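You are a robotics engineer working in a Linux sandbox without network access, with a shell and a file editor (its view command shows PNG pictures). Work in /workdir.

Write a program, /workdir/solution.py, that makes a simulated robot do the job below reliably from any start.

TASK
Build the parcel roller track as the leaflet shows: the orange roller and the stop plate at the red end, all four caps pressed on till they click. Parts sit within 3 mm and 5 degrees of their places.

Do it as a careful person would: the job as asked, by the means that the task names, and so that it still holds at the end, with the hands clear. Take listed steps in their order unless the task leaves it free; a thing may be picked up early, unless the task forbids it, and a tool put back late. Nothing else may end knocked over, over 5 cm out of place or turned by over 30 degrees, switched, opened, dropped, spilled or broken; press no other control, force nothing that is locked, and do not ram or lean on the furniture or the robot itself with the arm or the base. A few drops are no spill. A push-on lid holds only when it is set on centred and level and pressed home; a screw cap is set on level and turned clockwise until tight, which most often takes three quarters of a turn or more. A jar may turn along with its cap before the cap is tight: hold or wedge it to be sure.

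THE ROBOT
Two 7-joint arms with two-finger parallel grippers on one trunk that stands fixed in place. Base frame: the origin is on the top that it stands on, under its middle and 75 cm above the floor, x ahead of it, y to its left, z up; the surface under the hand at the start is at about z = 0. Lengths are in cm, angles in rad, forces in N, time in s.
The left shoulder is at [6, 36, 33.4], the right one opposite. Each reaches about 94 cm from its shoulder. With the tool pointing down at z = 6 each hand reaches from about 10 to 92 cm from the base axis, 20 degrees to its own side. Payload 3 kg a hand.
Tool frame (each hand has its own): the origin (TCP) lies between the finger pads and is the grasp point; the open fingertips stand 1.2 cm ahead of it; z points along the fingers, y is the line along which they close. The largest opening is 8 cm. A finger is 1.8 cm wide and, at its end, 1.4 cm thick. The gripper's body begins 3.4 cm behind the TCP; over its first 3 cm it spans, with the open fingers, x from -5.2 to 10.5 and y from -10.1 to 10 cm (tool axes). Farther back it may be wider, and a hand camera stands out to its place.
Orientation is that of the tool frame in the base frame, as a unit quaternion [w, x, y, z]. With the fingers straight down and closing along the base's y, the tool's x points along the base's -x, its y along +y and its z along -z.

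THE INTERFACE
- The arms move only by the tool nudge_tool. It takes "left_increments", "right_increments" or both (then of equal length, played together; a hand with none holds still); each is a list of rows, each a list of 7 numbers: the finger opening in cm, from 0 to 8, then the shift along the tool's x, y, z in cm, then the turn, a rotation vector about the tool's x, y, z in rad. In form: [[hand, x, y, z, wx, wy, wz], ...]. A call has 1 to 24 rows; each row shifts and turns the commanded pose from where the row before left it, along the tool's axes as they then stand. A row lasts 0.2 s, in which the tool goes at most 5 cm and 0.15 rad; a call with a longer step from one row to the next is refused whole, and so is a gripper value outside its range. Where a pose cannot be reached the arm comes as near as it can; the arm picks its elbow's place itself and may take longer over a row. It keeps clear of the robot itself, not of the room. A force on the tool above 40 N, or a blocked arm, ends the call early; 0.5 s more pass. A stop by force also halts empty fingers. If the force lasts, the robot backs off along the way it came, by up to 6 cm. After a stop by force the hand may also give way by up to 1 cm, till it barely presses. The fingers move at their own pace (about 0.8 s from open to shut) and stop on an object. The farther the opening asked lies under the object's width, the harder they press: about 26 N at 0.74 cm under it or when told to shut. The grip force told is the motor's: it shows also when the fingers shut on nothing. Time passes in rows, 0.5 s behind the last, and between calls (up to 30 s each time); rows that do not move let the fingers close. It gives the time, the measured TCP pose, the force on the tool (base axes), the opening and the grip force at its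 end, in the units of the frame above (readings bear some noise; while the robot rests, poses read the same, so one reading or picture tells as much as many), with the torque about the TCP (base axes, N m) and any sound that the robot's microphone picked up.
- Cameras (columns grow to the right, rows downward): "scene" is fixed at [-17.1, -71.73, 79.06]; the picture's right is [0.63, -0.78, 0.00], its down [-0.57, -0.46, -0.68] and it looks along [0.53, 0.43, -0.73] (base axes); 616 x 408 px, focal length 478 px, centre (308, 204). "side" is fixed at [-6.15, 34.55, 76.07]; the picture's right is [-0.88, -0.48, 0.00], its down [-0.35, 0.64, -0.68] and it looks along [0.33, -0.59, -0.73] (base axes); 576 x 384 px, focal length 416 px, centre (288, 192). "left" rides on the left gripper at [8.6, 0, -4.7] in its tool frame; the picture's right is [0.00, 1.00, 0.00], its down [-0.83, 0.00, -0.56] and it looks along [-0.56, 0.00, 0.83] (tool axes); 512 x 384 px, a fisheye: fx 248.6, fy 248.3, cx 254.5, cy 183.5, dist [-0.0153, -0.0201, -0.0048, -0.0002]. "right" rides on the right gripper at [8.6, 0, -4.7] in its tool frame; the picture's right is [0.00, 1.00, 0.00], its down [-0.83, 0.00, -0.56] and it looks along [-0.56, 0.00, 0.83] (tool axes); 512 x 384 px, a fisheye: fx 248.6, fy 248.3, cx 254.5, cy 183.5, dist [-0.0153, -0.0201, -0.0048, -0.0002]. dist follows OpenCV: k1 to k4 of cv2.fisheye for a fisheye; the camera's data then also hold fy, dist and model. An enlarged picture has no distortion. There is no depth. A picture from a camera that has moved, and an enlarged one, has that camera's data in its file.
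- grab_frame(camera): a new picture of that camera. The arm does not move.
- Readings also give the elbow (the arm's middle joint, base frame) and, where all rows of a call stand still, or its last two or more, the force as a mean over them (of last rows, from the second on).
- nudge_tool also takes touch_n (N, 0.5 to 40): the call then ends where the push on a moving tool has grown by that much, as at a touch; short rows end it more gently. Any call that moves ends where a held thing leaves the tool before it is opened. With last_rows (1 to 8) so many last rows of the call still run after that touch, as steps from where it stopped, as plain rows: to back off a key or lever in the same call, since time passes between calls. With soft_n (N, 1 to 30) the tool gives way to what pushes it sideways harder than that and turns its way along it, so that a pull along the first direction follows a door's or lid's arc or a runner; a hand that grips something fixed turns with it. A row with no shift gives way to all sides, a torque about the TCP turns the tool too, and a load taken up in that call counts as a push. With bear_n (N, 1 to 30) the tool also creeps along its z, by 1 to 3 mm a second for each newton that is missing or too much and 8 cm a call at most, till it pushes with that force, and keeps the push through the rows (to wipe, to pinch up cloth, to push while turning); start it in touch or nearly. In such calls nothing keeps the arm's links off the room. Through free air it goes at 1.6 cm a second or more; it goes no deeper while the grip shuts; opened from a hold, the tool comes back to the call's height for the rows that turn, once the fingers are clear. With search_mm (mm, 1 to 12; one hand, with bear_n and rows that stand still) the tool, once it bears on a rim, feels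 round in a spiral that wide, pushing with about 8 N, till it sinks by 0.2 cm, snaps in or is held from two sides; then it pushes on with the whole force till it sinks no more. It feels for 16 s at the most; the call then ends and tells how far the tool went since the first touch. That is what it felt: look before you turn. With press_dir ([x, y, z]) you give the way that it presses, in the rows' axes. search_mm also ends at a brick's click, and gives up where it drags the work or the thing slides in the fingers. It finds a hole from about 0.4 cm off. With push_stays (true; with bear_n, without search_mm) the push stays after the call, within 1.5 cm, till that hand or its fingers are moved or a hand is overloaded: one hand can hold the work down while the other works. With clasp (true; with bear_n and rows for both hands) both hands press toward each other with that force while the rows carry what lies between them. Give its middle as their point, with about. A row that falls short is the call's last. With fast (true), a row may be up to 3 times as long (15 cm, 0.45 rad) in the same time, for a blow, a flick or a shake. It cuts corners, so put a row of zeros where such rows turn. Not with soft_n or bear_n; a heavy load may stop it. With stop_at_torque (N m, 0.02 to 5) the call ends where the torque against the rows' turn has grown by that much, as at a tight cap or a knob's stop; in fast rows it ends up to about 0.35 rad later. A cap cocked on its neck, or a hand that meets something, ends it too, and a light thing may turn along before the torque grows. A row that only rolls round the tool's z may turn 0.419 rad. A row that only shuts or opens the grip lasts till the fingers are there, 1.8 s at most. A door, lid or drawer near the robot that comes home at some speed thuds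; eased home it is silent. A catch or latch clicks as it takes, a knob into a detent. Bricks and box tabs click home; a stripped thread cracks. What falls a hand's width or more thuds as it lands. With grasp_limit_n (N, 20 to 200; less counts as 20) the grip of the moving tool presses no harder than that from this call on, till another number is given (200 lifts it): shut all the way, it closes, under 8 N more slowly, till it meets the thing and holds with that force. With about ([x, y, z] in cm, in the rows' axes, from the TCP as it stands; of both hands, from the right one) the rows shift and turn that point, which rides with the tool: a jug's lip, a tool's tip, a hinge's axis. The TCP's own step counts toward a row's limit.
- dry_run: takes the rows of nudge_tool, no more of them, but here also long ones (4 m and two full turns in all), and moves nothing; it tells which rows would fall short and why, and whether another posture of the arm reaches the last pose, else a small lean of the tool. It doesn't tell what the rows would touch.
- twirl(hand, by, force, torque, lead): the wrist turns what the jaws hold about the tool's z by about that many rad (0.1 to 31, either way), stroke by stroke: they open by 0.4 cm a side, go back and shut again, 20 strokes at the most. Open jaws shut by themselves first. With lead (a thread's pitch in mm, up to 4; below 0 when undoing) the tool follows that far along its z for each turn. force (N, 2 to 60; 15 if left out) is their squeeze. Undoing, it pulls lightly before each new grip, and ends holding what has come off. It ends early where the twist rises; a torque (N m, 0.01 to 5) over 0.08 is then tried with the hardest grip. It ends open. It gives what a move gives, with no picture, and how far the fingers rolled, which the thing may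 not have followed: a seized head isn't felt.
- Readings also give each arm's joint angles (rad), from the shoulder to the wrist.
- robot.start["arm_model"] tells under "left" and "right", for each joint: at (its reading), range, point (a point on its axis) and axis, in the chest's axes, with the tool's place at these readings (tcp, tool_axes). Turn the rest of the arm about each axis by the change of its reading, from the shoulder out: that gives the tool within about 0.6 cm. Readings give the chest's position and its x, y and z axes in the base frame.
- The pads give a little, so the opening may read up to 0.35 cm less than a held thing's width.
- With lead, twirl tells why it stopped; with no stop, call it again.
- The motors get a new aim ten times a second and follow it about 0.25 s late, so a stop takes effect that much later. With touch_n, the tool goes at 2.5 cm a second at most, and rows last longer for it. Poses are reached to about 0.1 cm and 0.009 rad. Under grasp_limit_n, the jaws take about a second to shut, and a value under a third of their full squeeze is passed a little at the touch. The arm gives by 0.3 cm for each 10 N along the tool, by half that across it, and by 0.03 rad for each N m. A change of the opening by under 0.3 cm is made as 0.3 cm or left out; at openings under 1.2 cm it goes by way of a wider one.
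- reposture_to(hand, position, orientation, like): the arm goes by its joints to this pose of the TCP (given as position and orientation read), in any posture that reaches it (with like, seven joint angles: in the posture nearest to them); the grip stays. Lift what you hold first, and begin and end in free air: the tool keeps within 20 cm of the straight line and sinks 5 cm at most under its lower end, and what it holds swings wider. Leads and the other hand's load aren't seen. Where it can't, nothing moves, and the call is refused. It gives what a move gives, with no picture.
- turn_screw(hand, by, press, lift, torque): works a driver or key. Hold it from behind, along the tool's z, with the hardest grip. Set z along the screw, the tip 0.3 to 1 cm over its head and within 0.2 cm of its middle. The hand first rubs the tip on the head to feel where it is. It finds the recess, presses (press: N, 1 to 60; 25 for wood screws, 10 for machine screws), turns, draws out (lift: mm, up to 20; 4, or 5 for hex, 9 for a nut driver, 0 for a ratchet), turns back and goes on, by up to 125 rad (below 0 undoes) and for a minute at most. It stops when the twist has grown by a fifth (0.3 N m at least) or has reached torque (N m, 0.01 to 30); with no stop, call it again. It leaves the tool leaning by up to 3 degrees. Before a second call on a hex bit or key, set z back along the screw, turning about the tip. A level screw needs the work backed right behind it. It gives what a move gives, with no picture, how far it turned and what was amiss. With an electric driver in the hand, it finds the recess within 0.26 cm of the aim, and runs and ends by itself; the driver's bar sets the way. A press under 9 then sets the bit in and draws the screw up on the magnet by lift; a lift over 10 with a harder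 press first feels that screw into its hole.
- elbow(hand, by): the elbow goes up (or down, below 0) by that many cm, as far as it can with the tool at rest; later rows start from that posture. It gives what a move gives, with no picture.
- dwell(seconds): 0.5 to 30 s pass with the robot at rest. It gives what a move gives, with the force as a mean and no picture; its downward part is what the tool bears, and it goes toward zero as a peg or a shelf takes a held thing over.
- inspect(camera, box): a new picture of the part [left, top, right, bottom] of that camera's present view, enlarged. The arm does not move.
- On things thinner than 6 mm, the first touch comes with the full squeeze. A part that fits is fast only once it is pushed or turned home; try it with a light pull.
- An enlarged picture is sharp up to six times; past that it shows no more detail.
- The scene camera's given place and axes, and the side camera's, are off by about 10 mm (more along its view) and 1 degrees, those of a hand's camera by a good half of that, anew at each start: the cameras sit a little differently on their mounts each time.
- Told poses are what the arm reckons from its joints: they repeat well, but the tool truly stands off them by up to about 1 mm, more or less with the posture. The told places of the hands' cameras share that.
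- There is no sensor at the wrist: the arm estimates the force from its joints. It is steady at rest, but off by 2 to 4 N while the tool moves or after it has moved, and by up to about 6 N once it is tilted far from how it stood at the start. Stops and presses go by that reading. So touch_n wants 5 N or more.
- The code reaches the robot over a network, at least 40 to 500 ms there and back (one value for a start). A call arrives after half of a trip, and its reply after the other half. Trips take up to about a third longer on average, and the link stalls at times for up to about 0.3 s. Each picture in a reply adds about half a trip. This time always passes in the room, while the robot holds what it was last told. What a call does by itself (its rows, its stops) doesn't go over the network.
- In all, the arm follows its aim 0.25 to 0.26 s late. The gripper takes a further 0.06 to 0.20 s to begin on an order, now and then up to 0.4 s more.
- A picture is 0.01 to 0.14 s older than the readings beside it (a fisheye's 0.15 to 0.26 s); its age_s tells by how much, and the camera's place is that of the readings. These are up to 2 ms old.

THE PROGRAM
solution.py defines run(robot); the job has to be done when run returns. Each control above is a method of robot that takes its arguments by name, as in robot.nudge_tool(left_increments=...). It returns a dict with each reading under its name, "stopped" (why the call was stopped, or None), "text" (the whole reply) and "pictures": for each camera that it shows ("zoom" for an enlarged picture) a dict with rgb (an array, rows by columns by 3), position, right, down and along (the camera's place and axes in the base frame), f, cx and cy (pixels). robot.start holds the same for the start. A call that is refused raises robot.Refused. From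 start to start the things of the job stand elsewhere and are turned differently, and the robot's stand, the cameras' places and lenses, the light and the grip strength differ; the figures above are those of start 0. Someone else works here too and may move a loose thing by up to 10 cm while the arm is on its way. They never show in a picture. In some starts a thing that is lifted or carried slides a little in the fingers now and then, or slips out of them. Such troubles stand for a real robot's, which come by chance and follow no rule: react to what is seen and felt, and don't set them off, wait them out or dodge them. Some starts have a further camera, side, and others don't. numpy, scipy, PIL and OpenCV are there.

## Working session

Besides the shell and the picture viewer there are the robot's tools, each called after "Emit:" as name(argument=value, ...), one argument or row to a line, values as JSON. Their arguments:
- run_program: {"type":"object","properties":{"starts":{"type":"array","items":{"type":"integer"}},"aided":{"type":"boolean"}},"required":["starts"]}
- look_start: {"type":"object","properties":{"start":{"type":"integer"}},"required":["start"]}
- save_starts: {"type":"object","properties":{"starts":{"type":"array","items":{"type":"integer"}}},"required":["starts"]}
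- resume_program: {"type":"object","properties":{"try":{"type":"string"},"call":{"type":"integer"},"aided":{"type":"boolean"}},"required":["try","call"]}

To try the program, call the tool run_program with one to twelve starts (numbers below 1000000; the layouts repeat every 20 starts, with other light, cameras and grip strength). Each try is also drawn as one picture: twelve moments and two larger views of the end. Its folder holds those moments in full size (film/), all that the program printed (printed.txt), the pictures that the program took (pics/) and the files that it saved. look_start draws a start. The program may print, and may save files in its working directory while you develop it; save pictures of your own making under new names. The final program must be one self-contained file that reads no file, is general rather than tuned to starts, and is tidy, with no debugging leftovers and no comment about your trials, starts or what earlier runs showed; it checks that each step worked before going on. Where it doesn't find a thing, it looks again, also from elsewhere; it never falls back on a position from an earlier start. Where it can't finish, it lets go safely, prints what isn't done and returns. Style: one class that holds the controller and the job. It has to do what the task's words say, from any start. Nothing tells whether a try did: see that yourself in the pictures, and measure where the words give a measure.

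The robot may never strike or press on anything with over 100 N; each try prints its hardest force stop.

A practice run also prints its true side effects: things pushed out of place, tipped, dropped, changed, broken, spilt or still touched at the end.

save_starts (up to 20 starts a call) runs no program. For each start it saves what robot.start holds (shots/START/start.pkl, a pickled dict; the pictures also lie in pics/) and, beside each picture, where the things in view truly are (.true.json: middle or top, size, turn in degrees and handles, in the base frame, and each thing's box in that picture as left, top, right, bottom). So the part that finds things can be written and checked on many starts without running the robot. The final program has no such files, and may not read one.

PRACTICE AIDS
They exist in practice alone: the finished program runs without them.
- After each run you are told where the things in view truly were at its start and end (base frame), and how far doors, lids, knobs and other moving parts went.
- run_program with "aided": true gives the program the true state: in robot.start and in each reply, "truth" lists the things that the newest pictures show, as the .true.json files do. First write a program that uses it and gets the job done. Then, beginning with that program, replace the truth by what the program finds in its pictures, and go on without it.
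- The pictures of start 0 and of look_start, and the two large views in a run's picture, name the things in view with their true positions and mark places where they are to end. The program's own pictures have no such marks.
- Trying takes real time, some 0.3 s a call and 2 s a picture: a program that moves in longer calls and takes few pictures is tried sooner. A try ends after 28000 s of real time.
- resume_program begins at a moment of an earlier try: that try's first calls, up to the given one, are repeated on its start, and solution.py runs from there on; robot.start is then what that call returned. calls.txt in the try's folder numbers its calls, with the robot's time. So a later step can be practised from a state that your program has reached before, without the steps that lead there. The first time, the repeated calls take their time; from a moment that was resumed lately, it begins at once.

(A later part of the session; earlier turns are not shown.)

View /workdir/v/a.png

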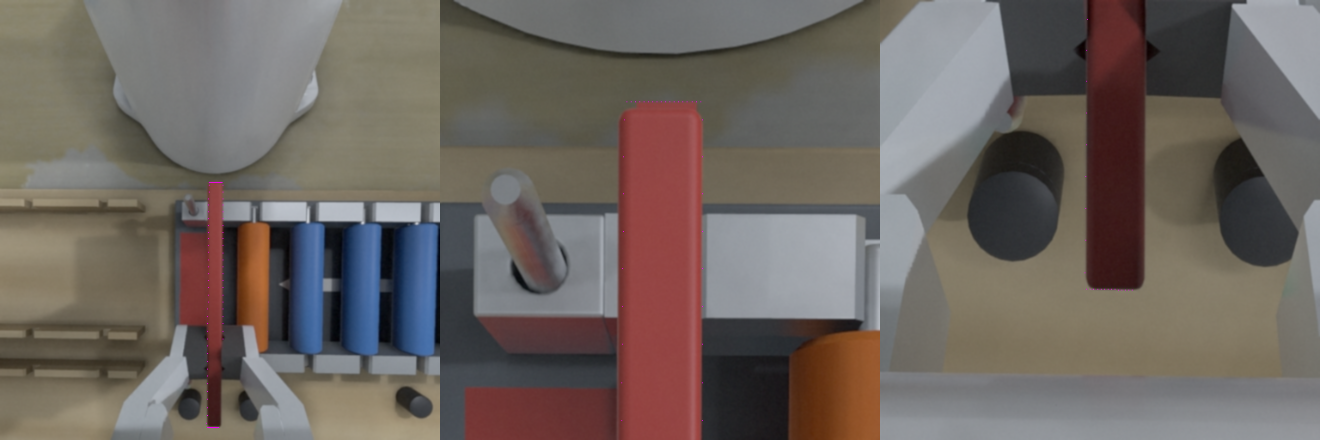

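```bash
cd /workdir && ls && wc -l src/*.py && cat mk.sh mkd.sh && cat src/a_geo.py
```

```text
ba1.py
cal.pkl
cal0.npy
cal0.pkl
cal6.pkl
cal_s0.pkl
ctx.sh
ed.py
fd2.py
fd3.py
fitdim.py
fl.py
kin.py
lg.sh
lib0.py
lib1.py
m1.py
m2.py
m3.py
m4.py
main.py
mk.sh
mkd.sh
mont.py
o1.txt
o2.txt
ob.py
off.py
old
pics
pr.sh
rp.py
runs
shots
solution.py
src
start0
t.py
t1.py
t10.py
t11.py
t12.py
t13.py
t14.py
t15.py
t16.py
t17.py
t18.py
t19.py
t2.py
t20.py
t21.py
t3.py
t4.py
t5.py
t6.py
t7.py
t8.py
t9.py
tfind.py
tr.sh
v
vt.py
   351 src/a_geo.py
   255 src/b_vis.py
   313 src/c_find.py
  1075 src/d_job.py
    26 src/drops.py
    86 src/z_dev.py
  2106 total
#!/bin/bash
cd /workdir; cat src/a_geo.py src/b_vis.py src/c_find.py src/d_job.py > main.py; if [ "$1" = final ]; then cp main.py solution.py; else cat main.py src/z_dev.py > solution.py; fi; python -c "
import time;t=time.time();import solution;print('import',round(time.time()-t,1))"
#!/bin/bash
# mkd.sh salt 'python expr of rng' : dev build with injected drops
cd /workdir; ./mk.sh >/dev/null; python - "$1" "$2" "$3" <<'P'
import sys
s=open('solution.py').read().replace('#SCENARIO','PUSH=%s\nSALT=%s\nKINDS_TO_DROP=lambda rng:%s\n'%(sys.argv[3] or 0,sys.argv[1],sys.argv[2])+open('src/drops.py').read()); open('solution.py','w').write(s)
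P
python -c "import solution;print('ok')"
"""Builds the parcel roller track with both arms and their hand cameras.

Every part has a small model made of convex pieces. A part is found by its colour and then
located by fitting the model's edges to the pictures. The same models serve to choose grips
and paths that keep the hand clear. Lengths are in cm and poses are 4 x 4 matrices.
"""
import re
from contextlib import suppress
from functools import lru_cache
from itertools import combinations, islice, product
from types import SimpleNamespace as Record

import cv2
import numpy as np
from scipy.ndimage import map_coordinates
from scipy.optimize import least_squares
from scipy.spatial import ConvexHull
from scipy.spatial.transform import Rotation


# ---------------------------------------------------------------------------------- poses

def motion(step):
    """The pose for a shift and a rotation vector, given as six numbers."""
    pose = np.eye(4)
    pose[:3, 3] = step[:3]
    pose[:3, :3] = Rotation.from_rotvec(step[3:6]).as_matrix()
    return pose


def step_of(pose):
    return np.r_[pose[:3, 3], Rotation.from_matrix(pose[:3, :3]).as_rotvec()]


def shift(x=0.0, y=0.0, z=0.0):
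    pose = np.eye(4)
    pose[:3, 3] = x, y, z
    return pose


def turn(axis, degrees):
    return motion(np.r_[0, 0, 0, np.eye(3)["xyz".index(axis)] * np.radians(degrees)])


def inverse(pose):
    return np.linalg.inv(pose)


def apply(pose, points):
    return np.asarray(points, float) @ pose[:3, :3].T + pose[:3, 3]


def place_of(pose):
    return pose[:3, 3].copy()


def heading(pose):
    """The direction of a pose's x axis seen from above, in degrees."""
    return np.degrees(np.arctan2(pose[1, 0], pose[0, 0]))


def gap(first, second):
    """The distance and the angle (rad) between two poses."""
    step = step_of(inverse(first) @ second)
    return np.linalg.norm(step[:3]), np.linalg.norm(step[3:])


def blend(first, second, share):
    """The pose that lies a share of the straight way from one pose to another."""
    return first @ motion(step_of(inverse(first) @ second) * share)


def raised(pose, height):
    return shift(z=height) @ pose


def hand_pose(point, yaw=0.0, pitch=0.0, roll=0.0):
    """A tool pose; with no angles the fingers point down and close along y."""
    return shift(*point) @ turn("z", yaw) @ turn("y", pitch) @ turn("x", roll) @ turn("y", 180)


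def steps_along(poses):
    return [step_of(inverse(a) @ b) for a, b in zip(poses, poses[1:])]


def rows(arm, steps):
    """The argument of nudge_tool or dry_run that moves an arm by these steps."""
    return {arm.side + "_increments": [[float(arm.jaws), *map(float, step)] for step in steps]}


def easiest_yaw(arm, hand):
    """The yaw at which the arm's last joint is in the middle of its range."""
    x, y, _ = place_of(hand) - arm.shoulder
    return np.degrees(np.arctan2(y, x)) + 45 * arm.mirror


def hand_angles(arm, hand):
    """Yaw, pitch and roll of a tool pose; the yaw runs through the range of the wrist."""
    yaw, pitch, roll = Rotation.from_matrix((hand @ turn("y", 180))[:3, :3]).as_euler("ZYX", degrees=True)
    middle = easiest_yaw(arm, hand)
    return np.array([middle + (yaw - middle + 180) % 360 - 180, pitch, roll])


def strain(arm, hand):
    """A cost for poses that fold the arm tightly, stretch it or twist its wrist far."""
    axis = hand[:3, 2]
    to_wrist = place_of(hand) - 21 * axis - arm.shoulder
    lengthwise = to_wrist @ axis
    span = np.hypot(np.linalg.norm(to_wrist - lengthwise * axis) - 8.8, lengthwise)
    twist = abs(hand_angles(arm, hand)[0] - easiest_yaw(arm, hand))
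    return (0.3 * max(0.0, 24 - span) ** 2 + 0.02 * max(0.0, span - 60) ** 2 + 20 * (span > 71)
            + (max(0.0, twist - 95) / 35) ** 2)


# --------------------------------------------------------------------------------- shapes

def piece(corners, colour=None):
    """A convex piece: its corners and the planes of its faces."""
    corners = np.array(corners, float)
    planes = ConvexHull(corners).equations
    _, distinct = np.unique(np.round(planes, 4) + 0.0, axis=0, return_index=True)
    return Record(corners=corners, planes=planes[distinct], colour=colour)


def box(xs, ys, zs, colour=None):
    return piece(list(product(xs, ys, zs)), colour)


def circle(radius, sides=24):
    angles = 2 * np.pi * (np.arange(sides) + 0.5) / sides
    radius = radius * (1 + np.pi ** 2 / (3 * sides ** 2))
    return np.c_[radius * np.cos(angles), radius * np.sin(angles)]


def post(x, y, rings, colour=None, sides=24):
    """An upright round piece through rings of (height, radius)."""
    return piece([(x + a, y + b, z) for z, r in rings for a, b in circle(r, sides)], colour)


def rod(length, radius, bevel, colour=None, sides=24):
    """A round piece along the x axis with bevelled ends."""
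    rings = (length / 2 - bevel, radius), (length / 2, radius - bevel)
    return piece([(end * x, a, b) for end in (-1, 1) for x, r in rings for a, b in circle(r, sides)],
                 colour)


def depth_in(solid, points):
    """How far points lie outside a piece; below zero inside."""
    return (points @ solid.planes[:, :3].T + solid.planes[:, 3]).max(axis=1)


def along(start, end, spacing, least=1):
    count = max(least, int(np.ceil(np.linalg.norm(end - start) / spacing)))
    points = start + ((np.arange(count) + 0.5) / count)[:, None] * (end - start)
    return points, (end - start) / np.linalg.norm(end - start)


def make_shape(pieces, marks=(), spacing=0.2, least=1):
    """Samples the outer edges of the pieces and of the marks (outline, normal, colour)."""
    rows = []
    for solid in pieces:
        on_face = np.abs(solid.planes[:, :3] @ solid.corners.T + solid.planes[:, 3:]) < 1e-4
        for a, b in combinations(range(len(on_face)), 2):
            ends = solid.corners[on_face[a] & on_face[b]]
            if len(ends) != 2:
                continue
            points, tangent = along(ends[0], ends[1], spacing, least)
            one, two = solid.planes[a, :3], solid.planes[b, :3]
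            for other in pieces:
                for lift in (0.02 * one - 0.01 * two, 0.02 * two - 0.01 * one):
                    if other is not solid:
                        points = points[depth_in(other, points + lift) > 0]
            rows += [(p, tangent, one, two, one + two, one @ two < 0.86, solid.colour or "")
                     for p in points]
    for outline, normal, colour in marks:
        outline = np.array(outline, float)
        for start, end in zip(outline, np.roll(outline, -1, axis=0)):
            points, tangent = along(start, end, spacing)
            outward = np.cross(tangent, normal)
            rows += [(p, tangent, normal, normal, outward, True, colour) for p in points]
    names = "points", "tangents", "one", "two", "outward", "sharp", "colours"
    corners = np.vstack([solid.corners for solid in pieces])
    low, high = corners.min(axis=0), corners.max(axis=0)
    shape = Record(pieces=pieces, bounds=box(*zip(low, high)), middle=(low + high) / 2,
                   radius=np.linalg.norm(high - low) / 2,
                   **{name: np.array(column) for name, column in zip(names, zip(*rows))})
    sparse = np.unique(np.round(shape.points / 0.4), axis=0, return_index=True)[1]
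    shape.probes = np.vstack([corners, shape.points[sparse]])
    return shape


RAIL_GAP = 5.85         # from the middle of the bed to each row of pins
PIN_REACH = 13.4        # from the middle of a rail to each hole
PIN_TOP = 6.2           # above the bed
BED_THICKNESS = 0.8
SLOTS = (-11.6, -8.6, -4.3, 0.0, 4.3, 8.6, 11.6)
UP = np.array([0.0, 0.0, 1.0])


def holes(z, xs=(-PIN_REACH, PIN_REACH), radius=0.395):
    """Holes for the pins, as marks on a part's face at that height."""
    side = np.sign(z)
    return [([(x + a, side * b, z) for a, b in circle(radius, 16)], side * UP, "") for x in xs]


def bed_shape():
    """The origin is the middle of the top, and x points to the red end."""
    pieces = [box((-15.5, 15.5), (-7.56, 7.56), (-BED_THICKNESS, 0), "grey")]
    for x, y in product((-PIN_REACH, PIN_REACH), (-RAIL_GAP, RAIL_GAP)):
        pieces.append(post(x, y, [(0, 0.3), (PIN_TOP - 0.4, 0.3), (PIN_TOP, 0.15)], sides=16))
    arrow = [(6.09, 0), (2.39, 2.05), (2.39, 0.585), (-6, 0.585), (-6, -0.585), (2.39, -0.585),
             (2.39, -2.05)]
    patch = [(12.22, -4.61), (15.03, -4.61), (15.03, 4.61), (12.22, 4.61)]
    return make_shape(pieces, [([(x, y, 0) for x, y in arrow], UP, "grey"),
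                               ([(x, y, 0) for x, y in patch], UP, "red")])


def rail_shape():
    pieces = [box((-14.3, 14.3), (-0.7, 0.7), (-1.4, 0.2), "metal")]
    walls = [-14.3] + [slot + side for slot in SLOTS for side in (-0.38, 0.38)] + [14.3]
    for a, b in zip(walls[::2], walls[1::2]):
        top = (a + 0.11 * (a > -14), b - 0.11 * (b < 14))
        outline = [(a, 0.2), (b, 0.2), (top[0], 1.4), (top[1], 1.4)]
        outline += [(x, 1.12) for x in (a, b) if abs(x) < 14]
        pieces.append(piece([(x, y, z) for x, z in outline for y in (-0.7, 0.7)], "metal"))
    return make_shape(pieces, holes(1.4) + holes(-1.4))


def bar_shape():
    return make_shape([box((-14.3, 14.3), (-0.7, 0.7), (-1.1, 1.1), "yellow")],
                      holes(1.1) + holes(-1.1))


def roller_shape(colour):
    return make_shape([rod(10, 1.25, 0.15, colour), rod(12.8, 0.3, 0.09, sides=12)])


def plate_shape():
    return make_shape([box((-4.97, 4.97), (-0.3, 0.3), (-3.1, 3.07), "red"),
                       box((-6.4, 6.4), (-0.3, 0.3), (-1.4, -0.44), "red")], spacing=0.3, least=18)


def ramp_shape():
    """The low side is at -y."""
    outline = [(-2.1, -1.55), (2.1, -1.55), (2.1, 1.55), (0.6, 1.55), (-2.1, -0.15)]
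    return make_shape([piece([(x, y, z) for x in (-5, 5) for y, z in outline], "green"),
                       box((-6.4, 6.4), (0.8, 1.4), (0.17, 1.11), "green")])


def cap_shape():
    return make_shape([post(0, 0, [(-0.85, 1.0), (0.63, 1.0), (0.85, 0.35)], "black")],
                      holes(-0.85, [0], 0.32))


def stand_shape(reach, half_width, side, bottom):
    """The four wooden blocks between which a part waits, in the frame of that part."""
    return make_shape([box((x - half_width, x + half_width), (0.37 * way, side * way), (bottom, bottom + 2.1))
                       for x in (-reach, reach) for way in (-1, 1)], spacing=0.4)


def leaflet_shape():
    """A card that leans back toward +y from its foot along the x axis."""
    outline = [(0, 0), (0.5, 0), (14.6, 26.5), (15.1, 26.5)]
    return make_shape([piece([(x, y, z) for x in (-21, 21) for y, z in outline], "grey")],
                      spacing=0.5)


@lru_cache(maxsize=None)
def finger_shape(opening):
    """Both fingers, in the tool frame."""
    pieces, inner = [], opening / 2
    root = (0.1, -0.6), (1.5, -0.6), (2.6, -2.4), (2.6, -3.4), (0.1, -3.4)
    for side in (-1, 1):
        pieces.append(box((-0.9, 0.9), (side * inner, side * (inner + 1.4)), (-0.6, 1.2)))
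        pieces.append(piece([(x, side * (inner + y), z) for x in (-1.05, 1.05) for y, z in root]))
    return make_shape(pieces, spacing=0.4)


PALM = make_shape([piece([(x * w, y, z) for x in (-1, 1) for y in (-10.1, 10.1)
                          for w, z in ((1.9, -3.4), (2.4, -7), (3.2, -10))]),
                   box((-5.2, -2), (-1.4, 1.4), (-10, -4.7))], spacing=0.8)
WRIST = make_shape([box((2, 10.5), (-1.8, 1.8), (-9, -3.4)),
                    post(0, 0, [(-10, 4.5), (-13, 6), (-17, 5), (-28, 5)], sides=12)], spacing=1.5)
GROUND = make_shape([box((-90, 90), (-60, 60), (-9, 0))], spacing=20)


def thing(shape, pose, **more):
    return Record(shape=shape, pose=pose, **more)


def among(item, items):
    return any(item is other for other in items)


def lowest(item):
    return apply(item.pose, item.shape.probes)[:, 2].min()


def crosses(solid, starts, rays, grow):
    outside = starts @ solid.planes[:, :3].T + solid.planes[:, 3] - grow
    rate = rays @ solid.planes[:, :3].T + 1e-9
    share = -outside / rate
    return np.where(rate < 0, share, 0).max(axis=1) < np.where(rate > 0, share, 1).min(axis=1)


def hidden(eye, points, things, grow):
    """Which points lie behind the things, each grown by a margin."""
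    result = np.zeros(len(points), bool)
    for item in things:
        back = inverse(item.pose)
        starts = apply(back, points)
        rays = apply(back, eye) - starts
        near = np.flatnonzero(crosses(item.shape.bounds, starts, rays, grow))
        for solid in item.shape.pieces if len(near) else ():
            result[near] |= crosses(solid, starts[near], rays[near], grow)
    return result


def gripper(hand, opening):
    return [thing(finger_shape(round(opening, 1)), hand), thing(PALM, hand)]


def whole_hand(hand, opening):
    return gripper(hand, opening) + [thing(WRIST, hand)]


def clearance(first, second, enough):
    """The distance between two things, or `enough` if it is more than that."""
    apart = np.linalg.norm(apply(first.pose, first.shape.middle) - apply(second.pose, second.shape.middle))
    least = enough
    if apart < first.shape.radius + second.shape.radius + enough:
        for a, b in ((first, second), (second, first)):
            points = apply(inverse(b.pose) @ a.pose, a.shape.probes)
            points = points[depth_in(b.shape.bounds, points) < least]
            if len(points):
                least = min(least, *(depth_in(solid, points).min() for solid in b.shape.pieces))
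    return least


BLOCKED = 100.0


def crowding(movers, obstacles, wanted=1.0, least=0.08):
    """A cost for coming near things; BLOCKED or more if they would touch."""
    cost = 0.0
    for mover, obstacle in product(movers, obstacles):
        room = clearance(mover, obstacle, wanted)
        if room < least:
            return BLOCKED
        cost += 2 * (1 - room / wanted) ** 2
    return cost
```

```bash
cd /workdir && cat src/b_vis.py
```

```text
# ------------------------------------------------------------------------------- pictures

# Colour classes in log chromaticity: direction (degrees), its tolerance, least strength.
HUES = {"red": (-10, 18, 0.55), "orange": (-49, 15, 0.65), "yellow": (-79, 14, 0.68),
        "green": (-149, 22, 0.33), "blue": (135, 25, 0.3)}


def chroma(rgb):
    logs = np.log(rgb + 4)
    return np.stack([logs[..., 0] - logs[..., 1], logs[..., 2] - logs[..., 1]], axis=-1)


def white_of(rgb):
    """The colour of white things (gripper, paper) in a picture."""
    pixels = rgb.reshape(-1, 3)
    pixels = pixels[pixels.max(axis=1) < 250]
    least = pixels.min(axis=1)
    return np.median(pixels[least > np.percentile(least, 93)], axis=0)


def ramp_up(value, middle, width):
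    return np.clip(0.5 + (value - middle) / width, 0, 1)


def likeness(rgb, colour, white):
    """How well pixels match a colour class, from 0 to 1."""
    tint = chroma(rgb) - chroma(white)
    strength = np.linalg.norm(tint, axis=-1)
    if colour in HUES:
        direction, tolerance, least = HUES[colour]
        angle = np.degrees(np.arctan2(tint[..., 1], tint[..., 0]))
        off = np.abs((angle - direction + 180) % 360 - 180)
        return ramp_up(strength, least, 0.2) * ramp_up(-off, -tolerance, 10)
    plain = ramp_up(tint[..., 1], -0.14, 0.12) * ramp_up(-strength, -0.33, 0.12)
    light = rgb.mean(axis=-1) / white.mean()
    if colour == "bright":
        return plain * ramp_up(light, 0.52, 0.14)
    if colour == "black":
        return ramp_up(tint[..., 1], -0.2, 0.12) * ramp_up(-strength, -0.33, 0.12) \
            * ramp_up(-light, -0.36, 0.14)
    return plain


def make_view(picture, arm, hand, opening):
    """A picture with its camera pose, corrected for how the camera sits on its mount."""
    told = np.eye(4)
    told[:3] = np.array([picture[key] for key in ("right", "down", "along", "position")]).T
    told[:3, :3] = Rotation.from_matrix(told[:3, :3]).as_matrix()
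    told = arm.offset @ told
    rgb = cv2.GaussianBlur(np.asarray(picture["rgb"], np.float32), (0, 0), 0.8)
    return Record(rgb=rgb, told=told, pose=told @ arm.mount, gripper=gripper(hand, opening),
                  focal=np.array([picture["f"], picture.get("fy", picture["f"])]),
                  centre=np.array([picture["cx"], picture["cy"]]),
                  bend=picture["dist"] if picture.get("model") == "fisheye" else None,
                  white=white_of(rgb) if arm.white is None else arm.white)


def project(view, points, pose=None):
    local = apply(inverse(view.pose if pose is None else pose), points)
    if view.bend is None:
        flat = local[:, :2] / np.maximum(local[:, 2:], 1e-3)
    else:
        radius = np.linalg.norm(local[:, :2], axis=1) + 1e-9
        angle = np.arctan2(radius, local[:, 2])
        bent = angle * np.polyval([*view.bend[::-1], 1], np.minimum(angle, 1.3) ** 2)
        flat = local[:, :2] * (bent / radius)[:, None]
    return view.centre + view.focal * flat


def in_picture(view, pixels, border=4):
    height, width = view.rgb.shape[:2]
    inside = ((pixels >= border) & (pixels < np.array([width, height]) - border)).all(axis=1)
    if view.bend is not None:
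        inside &= np.linalg.norm(pixels - view.centre, axis=1) < 0.98 * view.focal[0]
    return inside


def colours_at(view, pixels):
    """Samples the picture at a two-dimensional array of pixel places."""
    return cv2.remap(view.rgb, pixels.astype(np.float32), None, cv2.INTER_LINEAR,
                     borderMode=cv2.BORDER_REPLICATE)


def visible_edges(view, body, others, limit=450):
    """Edge samples of the body that the view shows: outlines, creases and marks."""
    eye = place_of(view.pose)
    found = []
    for item in body:
        shape, axes = item.shape, item.pose[:3, :3].T
        sight = apply(inverse(item.pose), eye) - shape.points
        sight /= np.linalg.norm(sight, axis=1, keepdims=True)
        one, two = (shape.one * sight).sum(axis=1), (shape.two * sight).sum(axis=1)
        outline = (one > 0) != (two > 0)
        keep = outline | (shape.sharp & (one > 0.1) & (two > 0.1))
        outward = shape.outward
        if "metal" in shape.colours:    # its sides mirror what is around, so only tops count
            first, second = shape.one @ axes[:, 2] > 0.7, shape.two @ axes[:, 2] > 0.7
            keep = outline = (first & (one > 0.1)) | (second & (two > 0.1))
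            outward = np.where((first != second)[:, None],
                               np.where(first[:, None], shape.two, shape.one), outward)
        found.append((apply(item.pose, shape.points[keep]), shape.tangents[keep] @ axes,
                      outward[keep] @ axes, shape.colours[keep], outline[keep], shape.sharp[keep],
                      (one == two)[keep]))
    points, tangents, outward, colours, outline, sharp, mark = map(np.concatenate, zip(*found))
    pixels = project(view, points)
    keep = np.flatnonzero(in_picture(view, pixels))
    keep = keep[~hidden(eye, points[keep], body, -0.02)]
    keep = keep[~hidden(eye, points[keep], [*view.gripper, *others], 0.08)]
    if len(keep) > limit:
        keep = keep[np.linspace(0, len(keep) - 1, limit).astype(int)]
    points, pixels = points[keep], pixels[keep]
    slopes = np.stack([project(view, points + 0.01 * axis) - pixels for axis in np.eye(3)], 2) / 0.01
    run = np.einsum("nij,nj->ni", slopes, tangents[keep])
    normals = np.c_[-run[:, 1], run[:, 0]] / (np.linalg.norm(run, axis=1, keepdims=True) + 1e-9)
    pull = np.einsum("ni,nij->nj", normals, slopes)
    side = np.where((pull * outward[keep]).sum(axis=1) < 0, -1, 1)[:, None]
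    sheen = 0.3 * np.linalg.norm(pull, axis=1) * ~sharp[keep]   # round rims mirror what is near
    return Record(points=points, pixels=pixels, normals=normals * side, pull=pull * side,
                  colours=colours[keep], outline=outline[keep], mark=mark[keep],
                  inset=np.maximum(2.5, sheen))


def edge_candidates(view, edges, reach, count=4):
    """The likeliest edges along each sample's normal: their offsets (px) and weights."""
    def sample(distances):
        line = edges.pixels[:, None] + distances[..., None] * edges.normals[:, None]
        aside = 1.2 * edges.normals[:, None, ::-1] * [-1, 1]
        return sum(colours_at(view, line + k * aside) for k in (-1, 0, 1)) / 3

    steps = np.arange(-np.ceil(reach) - 3, np.ceil(reach) + 3.1, 0.5)
    profile, inside = sample(steps), sample(steps[6:-6] - edges.inset[:, None])
    contrast = np.linalg.norm(profile[:, 4:] - profile[:, :-4], axis=2)
    before, here, after = contrast[:, 3:-5], contrast[:, 4:-4], contrast[:, 5:-3]
    weights = here ** 2 / (here ** 2 + (5 + 0.06 * profile[:, 6:-6].mean(axis=2)) ** 2)
    weights *= (here > before) & (here >= after) & (weights > 0.15)
    for colour in set(edges.colours) - {""}:
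        rows = edges.colours == colour
        weights[rows] *= 0.15 + 0.85 * likeness(inside[rows], colour, view.white)
    offsets = steps[6:-6] + 0.25 * (before - after) / np.minimum(before - 2 * here + after, -1e-6)
    best = np.argsort(-weights, axis=1)[:, :count]
    weights = np.take_along_axis(weights, best, 1)
    return np.take_along_axis(offsets, best, 1) * (weights > 0), weights


def consensus(rates, offsets, weights, prior, starts, blurs):
    """Climbs from each start to the step that most edges agree on; returns the best one."""
    def agreement(steps, blur):
        misses = offsets - (steps @ rates.T)[:, :, None]
        return weights * np.exp(-0.5 * (misses / blur) ** 2)

    def merit(steps, blur):
        votes = np.log(agreement(steps, blur).max(axis=2) + 0.15).sum(axis=1)
        return votes - ((steps - prior) ** 2).sum(axis=1)

    steps = starts[np.argsort(-merit(starts, blurs[0]))[:24]]
    for blur in blurs:
        agree = agreement(steps, blur)
        total = (agree.sum(axis=2) + 0.15) * max(1.0, blur) ** 2
        normal = (rates.T * (agree.sum(axis=2) / total)[:, None]) @ rates + np.eye(len(prior))
        right = ((agree * offsets).sum(axis=2) / total) @ rates + prior
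        steps = np.linalg.solve(normal, right[:, :, None])[:, :, 0]
    best = np.argmax(merit(steps, blurs[-1]))
    return steps[best], agreement(steps[best:best + 1], blurs[-1])[0]


def doubled(points, pixels, normals):
    """Which samples were matched to the same bit of an edge as a far one of the same model."""
    apart = pixels[:, None] - pixels
    same = (np.linalg.norm(apart, axis=2) < 5) & (np.abs((apart * normals[:, None]).sum(axis=2)) < 1.5)
    return (same & (np.linalg.norm(points[:, None] - points, axis=2) > 1)).any(axis=1)


def fit(views, body, others, spread, frame=None):
    """Moves a rigid group of things so that its edges meet those in the views.

    `spread` tells how uncertain the pose is, as shifts and turns in the axes of `frame`
    (by default the base axes at the first thing). The result holds the correcting motion,
    the first thing's new pose, the share of edges that were found and the matches.
    """
    frame = shift(*place_of(body[0].pose)) if frame is None else frame
    scale = np.r_[spread, 0.25]                 # the last one: outlines seem grown by blur (px)
    random = np.random.default_rng(0)
    state, result = np.zeros(7), Record(move=np.eye(4), pose=body[0].pose, support=0.0, merit=0)
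    for wide in (1.0, 0.3, 0.0):
        moved = [thing(item.shape, result.move @ item.pose) for item in body]
        pivot = apply(result.move, place_of(frame))
        found = []
        for view in views:
            edges = visible_edges(view, moved, others)
            if len(edges.points) < 8:
                continue
            rates = np.c_[edges.pull @ frame[:3, :3],
                          np.cross(edges.points - pivot, edges.pull) @ frame[:3, :3],
                          edges.outline] * scale
            reach = min(2.2 * wide * np.percentile(np.linalg.norm(rates, axis=1), 90), 40) + 3
            offsets, weights = edge_candidates(view, edges, reach)
            offsets -= (edges.outline * state[6] * scale[6])[:, None]
            found.append(Record(view=view, edges=edges, rates=rates, offsets=offsets,
                                weights=weights, reach=reach))
        if not found:
            return result
        rates, offsets, weights = (np.vstack([getattr(f, key) for f in found])
                                   for key in ("rates", "offsets", "weights"))
        starts = wide * random.normal(size=(int(400 * wide) + 1, 7))
        starts[0] = 0
        first = max(1.2, np.mean([f.reach for f in found]) / 6)
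        blurs = np.r_[np.geomspace(first, 1.0, 8), 0.8, 0.8]
        step, agree = consensus(rates, offsets, weights, -state, starts, blurs)
        state += step
        matched = apply(inverse(result.pose), np.vstack([f.edges.points for f in found]))
        result.move = frame @ motion(state[:6] * scale[:6]) @ inverse(frame)
        result.pose = result.move @ body[0].pose
    outline = np.concatenate([f.edges.outline for f in found])
    offset = np.take_along_axis(offsets, agree.argmax(axis=1)[:, None], 1) + \
        (outline * state[6] * scale[6])[:, None]
    normals = np.vstack([f.edges.normals for f in found])
    good = agree.max(axis=1) > 0.15
    pixels = np.vstack([f.edges.pixels for f in found]) + offset * normals
    result.matches = Record(points=matched[good], pixels=pixels[good], normals=normals[good])
    result.support = good[outline].mean() if outline.any() else 0.0
    source = np.concatenate([np.full(len(f.rates), k) for k, f in enumerate(found)])
    twice = sum(doubled(*(values[good & (source == k)] for values in (matched, pixels, normals))).sum()
                for k in range(len(found)))
    expected = outline | np.concatenate([f.edges.mark for f in found])
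    result.merit = int(good.sum() - (~good & expected).sum() - twice / 2)
    return result


def clear_best(fits):
    """The best of some fits, where a later one has to be clearly better than an earlier one."""
    best = fits[0]
    for other in fits[1:]:
        if other.merit > best.merit + 0.04 * abs(best.merit) + 2:
            best = other
    return best


def calibrate(views, matches, bed_pose):
    """Finds how the camera sits on its mount, and where the bed lies, from several views."""
    wobble = np.array([0.04, 0.04, 0.04, 0.001, 0.001, 0.001])   # of the told poses
    spread = np.r_[0.6, 0.6, 0.6, 0.02, 0.02, 0.02, 2, 2, 0.1, 0.005, 0.005, 0.1]

    def misses(state):
        mount, bed = motion(state[:6] * spread[:6]), bed_pose @ motion(state[6:12] * spread[6:])
        rows = []
        for view, match, error in zip(views, matches, state[12:].reshape(-1, 6)):
            pixels = project(view, apply(bed, match.points), view.told @ mount @ motion(error * wobble))
            miss = ((pixels - match.pixels) * match.normals).sum(axis=1)
            rows.append(miss / (1 + miss ** 2) ** 0.25)
        return np.concatenate([*rows, state])

    state = least_squares(misses, np.zeros(12 + 6 * len(views)), method="lm").x
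    return motion(state[:6] * spread[:6]), bed_pose @ motion(state[6:12] * spread[6:])
```

```bash
cd /workdir && cat src/c_find.py
```

```text
# ----------------------------------------------------------------------------------- parts

SAME = [np.eye(4)]
END_FOR_END = [np.eye(4), turn("z", 180)]
ROLLED = [flip @ turn("x", angle) for angle in (0, -20, 20) for flip in END_FOR_END]
SPUN = [turn("z", angle) for angle in range(0, 360, 10)]
ON_SIDE, OVERTURNED = turn("x", 90), turn("x", 180)
TUMBLED = SAME + [OVERTURNED] + [turn("z", yaw) @ turn("y", tilt)
                                 for tilt in (45, 90, 135) for yaw in range(0, 360, 45)]
PAD_MIDDLE = 0.3        # ahead of the TCP
FINGER_TIP = 1.2


def side_grips(width, offsets, heights, pitches, leans=(0,), frame=np.eye(4)):
    """Grips across the y axis of a frame on a part; the first choices cost least.

    `take` is the tool's pose in the part's frame when the fingers close, `span` apart. They
    may lean then; the part lines up with the pads, and the tool holds it at the pose `hold`.
    """
    grips = []
    for x, z, pitch, lean in product(offsets, heights, pitches, leans):
        at, angled = frame @ shift(x, 0, z), hand_pose((0, 0, 0), 0, pitch) @ shift(z=-PAD_MIDDLE)
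        cost = 0.06 * x ** 2 + 2 * abs(z - heights[0]) + 0.04 * abs(pitch - pitches[0])
        grips.append(Record(cost=cost + 0.15 * abs(lean), pitch=pitch, width=width,
                            span=width + 0.025 * abs(lean), hold=at @ angled,
                            take=at @ turn("x", lean) @ angled))
    return grips


def fallen_grips(rest, width, height, offsets, pitches, leans=(0, 10, -10), depth=1.9):
    """Grips on a part that lies turned by `rest`, as deep as the ground allows."""
    grips = []
    for flip, pitch in product(END_FOR_END, pitches):
        tips = 0.9 * (np.cos(np.radians(pitch)) + abs(np.sin(np.radians(pitch))))
        deep = tips + max(0.15 - height / 2, height / 2 - depth)
        heights = (deep, deep + 0.35) if height > 1 else (deep,)
        grips += side_grips(width, offsets, heights, (pitch,), leans, inverse(rest) @ flip)
    return grips


def ball_grips(pose, bed):
    """Grips along and across the bed that take a cap as if it were a ball, however it is turned."""
    frames = [inverse(pose) @ shift(*place_of(pose)) @ turn("z", heading(bed) + yaw)
              for yaw in range(0, 360, 90)]
    grips = [grip for frame in frames
             for grip in side_grips(1.9, (0,), (0.5, 0.7, 0.9, 1.1), (0, 20), frame=frame)]
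    for grip in grips:
        grip.span = 2.6
    return grips


def ramp_grips(depth):
    """One finger tip takes the low face over the given depth, the other pad the high one."""
    def pose(x, yaw, lean):
        tip = (0.55 + depth) * np.cos(np.radians(lean)) - 2.1 * np.sin(np.radians(lean))
        return shift(x, 0, 0.4) @ turn("x", lean) @ hand_pose((0, 0, FINGER_TIP - tip), yaw)

    return [Record(cost=0.1 * x ** 2 + 0.15 * lean - 3 * (depth - 0.6), pitch=0, width=4.2,
                   span=4.2 * np.cos(np.radians(lean)) + 2.3 * np.sin(np.radians(lean)),
                   hold=pose(x, yaw, 0), take=pose(x, yaw, lean))
            for x, yaw, lean in product(np.arange(-3.5, 3.6, 0.7), (0, 180), range(0, 25, 3))]


def kind(name, shape, colour, block, twins=SAME, grips=(), spare_grips=(), falls=(), entry=0.0,
         drop=0.0, round_about="", top=(0, 0), stand=None, lift=0.0):
    """Describes a kind of part.

    `block` is the length, width and height that it shows, `twins` are the turns that leave it
    unchanged, and `falls` those in which it may come to lie. `grips` serve to put it in its
    seat, `spare_grips` only to move it. It meets the track at the height `entry` over its
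    seat, is guided well enough to be let go at the height `drop`, and can be pressed on at the
    place `top`. At first it may wait in a `stand`, which holds it `lift` over the board.
    """
    return Record(name=name, shape=shape, colour=colour, block=block, twins=twins, grips=grips,
                  spare_grips=spare_grips, rests=[np.eye(4), *falls], entry=entry, drop=drop,
                  top=(*top, block[2] / 2), stand=stand, lift=lift,
                  turns_that_show=np.array([axis != round_about for axis in "xyz"]))


def roller_kind(colour):
    return kind(colour + " roller", roller_shape(colour), colour, (10, 2.2, 2.5), ROLLED,
                side_grips(2.5, (0, 1, -1, 2, -2), (0.1, 0.35, 0.6), (32, 35, 28, 22, 12)),
                side_grips(2.5, (0, 2, 4, -2, -4), (0.35, 0.7), (20, 0, 40)),
                entry=2.15, round_about="x", stand=stand_shape(5.8, 0.3, 3.3, -1.5), lift=0.25)


LONG_OFFSETS = (0, 1.5, -1.5, 2.3, -2.3, 3.2, -3.2, 4.5, -4.5)
END_OFFSETS = (6, -6, 8, 10, 12, 13.4)
BED = kind("bed", bed_shape(), "grey", (31, 15.1, BED_THICKNESS))
LEAFLET = kind("leaflet", leaflet_shape(), "grey", (42, 5, 0.2))
RAIL = kind("rail", rail_shape(), "metal", (28.6, 1.4, 2.8), END_FOR_END,
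            side_grips(1.4, LONG_OFFSETS, (0.6, 0.85), (33, 36, 29, 24)),
            side_grips(1.4, END_OFFSETS, (0.2,), (30, 10))
            + fallen_grips(ON_SIDE, 2.8, 1.4, (2.15, 6.4, 10.1), (25, 5))
            + fallen_grips(OVERTURNED, 1.4, 2.8, (2.15, 6.4, 10.1), (25, 5)),
            [ON_SIDE, OVERTURNED], PIN_TOP, top=(2.15, 0))
BAR = kind("guide bar", bar_shape(), "yellow", (28.6, 1.4, 2.2), END_FOR_END,
           side_grips(1.4, LONG_OFFSETS[:-2], (0.4, 0.6), (33, 36, 29, 24)),
           side_grips(1.4, END_OFFSETS, (0.4,), (30, 10))
           + fallen_grips(ON_SIDE, 2.2, 1.4, (3, 6, 9, 12), (25, 5)),
           [ON_SIDE], PIN_TOP - 2.8)
BLUE_ROLLER, ORANGE_ROLLER = roller_kind("blue"), roller_kind("orange")
PLATE = kind("stop plate", plate_shape(), "red", (10, 0.7, 6.2), END_FOR_END,
             side_grips(0.6, (0, 1, 2, 3), (2.3, 2.6), (28, 33, 22), (0, 4, -4, 8, -8)),
             fallen_grips(ON_SIDE, 6.2, 0.6, (2, 3.6), (0, 10), (0,)),
             [ON_SIDE], 2.8, stand=stand_shape(3.4, 0.45, 1.2, -3.3), lift=0.2)
RAMP = kind("ramp", ramp_shape(), "green", (10, 4.2, 3.1), SAME, ramp_grips(0.6),
            ramp_grips(1.1) + fallen_grips(turn("x", -90), 3.1, 4.2, (2, 3.6), (20, 0), (0,))
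            + fallen_grips(OVERTURNED, 4.2, 3.1, (2, 3.6), (20, 0), (0, 10, -10, 20, -20), 1.1),
            [turn("x", -90), turn("x", 148)], 2.8, 2.4, top=(0, 0.7))
CAP = kind("cap", cap_shape(), "black", (1.8, 1.8, 1.7), SPUN,
           side_grips(2.0, (0,), (0.6,), (30, 22, 37, 44, 49, 10, 0, -8)),
           fallen_grips(turn("y", 90), 2.0, 2.0, (0,), (-9, 45, 15), (0,))
           + fallen_grips(OVERTURNED, 2.0, 1.7, (0,), (-9, 45), (0,)),
           [turn("y", 90), OVERTURNED], 1.2, 0.45, "z")
KINDS = PLATE, RAMP, BAR, RAIL, BLUE_ROLLER, ORANGE_ROLLER, CAP
LONG = RAIL, BAR


def steps_of_leaflet(near):
    """Each part and its seat in the bed's frame, in the order of the leaflet.

    `near` is the sign of the side that lies toward the robot.
    """
    rows = near * RAIL_GAP, -near * RAIL_GAP
    across = turn("z", -90)
    steps = [(RAIL, shift(0, y, 1.4)) for y in rows]
    steps += [(ORANGE_ROLLER, shift(SLOTS[5], 0, 1.9) @ across)]
    steps += [(BLUE_ROLLER, shift(x, 0, 1.9) @ across) for x in SLOTS[4:0:-1]]
    steps += [(RAMP, shift(SLOTS[0] - 1.1, 0, 1.55) @ across)]
    steps += [(PLATE, shift(SLOTS[6], 0, 3.1) @ across)]
    steps += [(BAR, shift(0, y, 3.9)) for y in rows]
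    steps += [(CAP, shift(x, y, 5.85)) for y in rows for x in (PIN_REACH, -PIN_REACH)]
    return [Record(kind=part, seat=seat, part=None) for part, seat in steps]


def misfit(part_kind, pose, goal):
    """How far the ends of a part are from where they should be, in the goal's axes."""
    high = part_kind.shape.bounds.corners.max(axis=0)
    ends = np.outer((-1, 1), (0, 0, high[2]) if part_kind is CAP else (high[0], 0, 0))
    return np.abs(apply(inverse(goal) @ pose, ends) - ends).max(axis=0)


def levelled(part_kind, pose):
    """The pose of a round part, turned about its axis so that its y axis lies level."""
    if part_kind.turns_that_show.all():
        return pose
    axis = "xyz"[np.argmin(part_kind.turns_that_show)]
    spun = [pose @ turn(axis, angle) for angle in range(0, 360, 2)]
    return min(spun, key=lambda pose: abs(pose[2, 1]) - 0.01 * pose[2, 2])


# ------------------------------------------------------------------------------ searching

SEARCH_AREA = (6.0, 60.0, -84.0, 36.0)      # x from, to, y from, to
CELL = 0.25
LAYER = 0.5


def evidence(views, colour, levels, blockers, lookalikes=(), area=SEARCH_AREA):
    """A map from above of where a block between two levels could have the given colour.

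    A view tells nothing where it shows a blocker before the place or a lookalike behind it.
    For black things the bed is a lookalike wherever it lies bare.
    """
    bed = [item for item in blockers if item.shape is BED.shape and colour == "black"]
    xs, ys = np.meshgrid(np.arange(*area[:2], CELL), np.arange(*area[2:], CELL))
    total, weight = np.full(xs.shape, 0.003), np.full(xs.shape, 0.01)
    for view in views:
        eye, match, known = place_of(view.pose), np.ones(xs.shape), np.ones(xs.shape)
        for z in levels:
            points = np.stack([xs, ys, np.full(xs.shape, z)], axis=2)
            pixels = project(view, points.reshape(-1, 3))
            known *= in_picture(view, pixels).reshape(xs.shape)
            rgb = colours_at(view, pixels.reshape(*xs.shape, 2))
            match = np.minimum(match, likeness(rgb, colour, view.white))
        coarse = points[1::2, 1::2]
        covered = hidden(eye, coarse.reshape(-1, 3), [*view.gripper, *blockers], 0.2)
        beyond = 2 * coarse.reshape(-1, 3) - eye
        covered |= hidden(eye, beyond, lookalikes, 0.2)
        bare = np.flatnonzero(hidden(eye, beyond, bed, 0.2))
        covered[bare] |= ~hidden(eye, beyond[bare], [item for item in blockers if not among(item, bed)], -0.15)
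        known *= cv2.resize(np.float32(covered.reshape(coarse.shape[:2])), xs.shape[::-1]) < 0.1
        known *= (25 / np.linalg.norm(points - eye, axis=2)) ** 3
        total += known * match
        weight += known
    return np.float32(total / weight), xs, ys


def block_places(views, colour, size, floor, blockers, count):
    """The likeliest poses of a coloured block that lies on a level."""
    length, width, height = size
    levels = floor + height * np.array([1.0] if colour == "metal" else [0.8, 0.2])
    shown, xs, ys = evidence(views, colour, levels, blockers)
    half = np.ceil((np.hypot(length, width) / 2 + 1.5) / CELL)
    across, down = np.meshgrid(*[np.arange(-half, half + 1) * CELL] * 2)
    best, angles = np.full(shown.shape, -1.0), np.zeros(shown.shape)
    for angle in np.arange(0, np.pi, 1.0 / length):
        a = np.abs(across * np.cos(angle) + down * np.sin(angle)) - length / 2
        b = np.abs(down * np.cos(angle) - across * np.sin(angle)) - width / 2
        inside = ramp_up(-np.maximum(a, b), 0, CELL)
        ring = np.abs(np.maximum(a, b) - 0.8) < 0.5
        score = cv2.filter2D(shown, -1, inside / inside.sum() - 0.8 * ring / ring.sum())
        angles[score > best] = angle
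        best = np.maximum(best, score)
    places = []
    while len(places) < count and best.max() > 0.25:
        at = np.unravel_index(np.argmax(best), best.shape)
        pose = shift(xs[at], ys[at], floor + height / 2) @ turn("z", np.degrees(angles[at]))
        places.append(pose)
        local = np.abs(apply(inverse(pose), np.stack([xs, ys, 0 * xs], axis=2)))
        best[(local[..., 0] < 0.7 * length + 0.3) & (local[..., 1] < width / 2 + 0.9)] = -1
    return places


def colour_probes(part_kind, rest, random):
    """Points of a lying part that show its colour, and points round it that do not."""
    corners = apply(rest, part_kind.shape.bounds.corners)
    low, high = corners.min(axis=0), corners.max(axis=0)
    points = random.uniform(low - (1.3, 1.3, 0), high + (1.3, 1.3, 0), (6000, 3))
    depth = np.min([depth_in(solid, apply(inverse(rest), points))
                    for solid in part_kind.shape.pieces if solid.colour], axis=0)
    inner = points[(depth < 0) & (depth > -0.3)][:90]
    outer = points[(depth > 0.6) & (depth < 1.3)][:90]
    if part_kind.colour == "metal":
        inner[:, 2] = outer[:, 2] = high[2]
    return inner, outer, low[2]


def likely_poses(views, part_kind, others, area, doubtful=()):
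    """Poses in which a part, lying in any way, fills the places that show its colour.

    Gives a few for each way to rest, the best first. Colour near doubtful poses counts less.
    """
    colour = "bright" if part_kind.colour == "metal" else part_kind.colour
    lookalikes = [item for item in others if item.shape is part_kind.shape or item.shape.radius > 20]
    layers = [evidence(views, colour, [z], others, lookalikes, area) for z in np.arange(0, 10, LAYER)]
    volume, (_, xs, ys) = np.stack([layer[0].T for layer in layers], axis=2), layers[0]
    for pose in doubtful:
        volume[np.hypot(xs - pose[0, 3], ys - pose[1, 3]).T < 3] *= 0.5
    origin, cell = np.array([area[0], area[2], 0]), np.array([CELL, CELL, LAYER])
    random = np.random.default_rng(0)
    chance = np.float64(volume.ravel()) ** 6 + 1e-12
    length = part_kind.block[0]
    found = []
    for rest in part_kind.rests:
        inner, outer, bottom = colour_probes(part_kind, rest, random)

        def score(places, turns):
            def mean(points):
                cells = (places[:, None] + points @ turns.inv().as_matrix() - origin) / cell
                values = map_coordinates(volume, cells.reshape(-1, 3).T, order=1, mode="nearest")
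                return values.reshape(len(places), -1).mean(axis=1)

            tilt = 1 - turns.as_matrix()[:, 2, 2]
            sunk = np.maximum(0, -0.1 - places[:, 2] - bottom)
            return mean(inner) - 0.6 * mean(outer) - 0.01 * places[:, 2] - 0.3 * tilt - sunk

        count = 12000
        tilts = random.normal(size=(count, 3)) * (0.2, min(0.2, 2 / length), 0)
        turns = Rotation.from_rotvec(np.outer(random.uniform(0, 2 * np.pi, count), UP)) \
            * Rotation.from_rotvec(tilts)
        seeds = np.unravel_index(random.choice(len(chance), count, p=chance / chance.sum()), volume.shape)
        places = origin + np.transpose(seeds) * cell - turns.apply(random.choice(inner, count))
        order = np.argsort(-score(places, turns))
        groups = np.c_[places[:, :2] // 1.5, turns.apply((1, 0, 0))[:, :2] > 0][order]
        best = order[np.sort(np.unique(groups, axis=0, return_index=True)[1])[:200]]
        places, quaternions = places[best], turns[best].as_quat()
        scores = score(places, Rotation.from_quat(quaternions))
        for size in np.geomspace(1.0, 0.08, 90):
            turns = Rotation.from_quat(quaternions)
            steps = size * random.normal(size=(len(places), 6)) * (random.random((len(places), 6)) < 0.4)
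            new_places = places + turns.apply(steps[:, :3] * (0.4 + 0.1 * length, 0.6, 0.8))
            new_turns = turns * Rotation.from_rotvec(steps[:, 3:] * (0.2, 1 / length, 1 / length))
            new_scores = score(new_places, new_turns)
            better = new_scores > scores
            places[better], scores[better] = new_places[better], new_scores[better]
            quaternions[better] = new_turns.as_quat()[better]
        for _ in range(8):
            k = np.argmax(scores)
            pose = motion(np.r_[places[k], Rotation.from_quat(quaternions[k]).as_rotvec()])
            found.append(Record(score=scores[k], pose=pose @ rest))
            same_way = (Rotation.from_quat(quaternions).apply((1, 0, 0)) @ pose[:3, 0] > 0.8) | (length < 2)
            scores[(np.linalg.norm(places - places[k], axis=1) < 1 + 0.15 * length) & same_way] = -1
    return [guess.pose for guess in sorted(found, key=lambda guess: -guess.score) if guess.score > 0.15]


def fit_freely(views, part_kind, guesses, others):
    """Fits a part from each of some rough poses; gives the results, the best first."""
    length, fits = part_kind.block[0], []
    spread = np.array([0.3, 0.3, 0.3, 0.12, min(0.2, 0.5 / length), min(0.2, 0.5 / length)])
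    if part_kind is CAP:
        spread[3:] = 0.2
    spread[3:] *= part_kind.turns_that_show + 0.001
    for pose in guesses:
        for share in (1.0, 0.4):
            found = fit(views, [thing(part_kind.shape, pose)], others, share * spread, pose)
            pose = found.pose
        fits.append(found)
    return sorted(fits, key=lambda found: -found.merit)[:3]


def area_round(place, reach):
    x, y, _ = np.round(place)
    return x - reach, x + reach, y - reach, y + reach


def best_views(views, point, count):
    """The views that show a point from nearest."""
    showing = [view for view in views if in_picture(view, project(view, [point]), 15)[0]]
    return sorted(showing, key=lambda view: np.linalg.norm(place_of(view.pose) - point))[:count]
```

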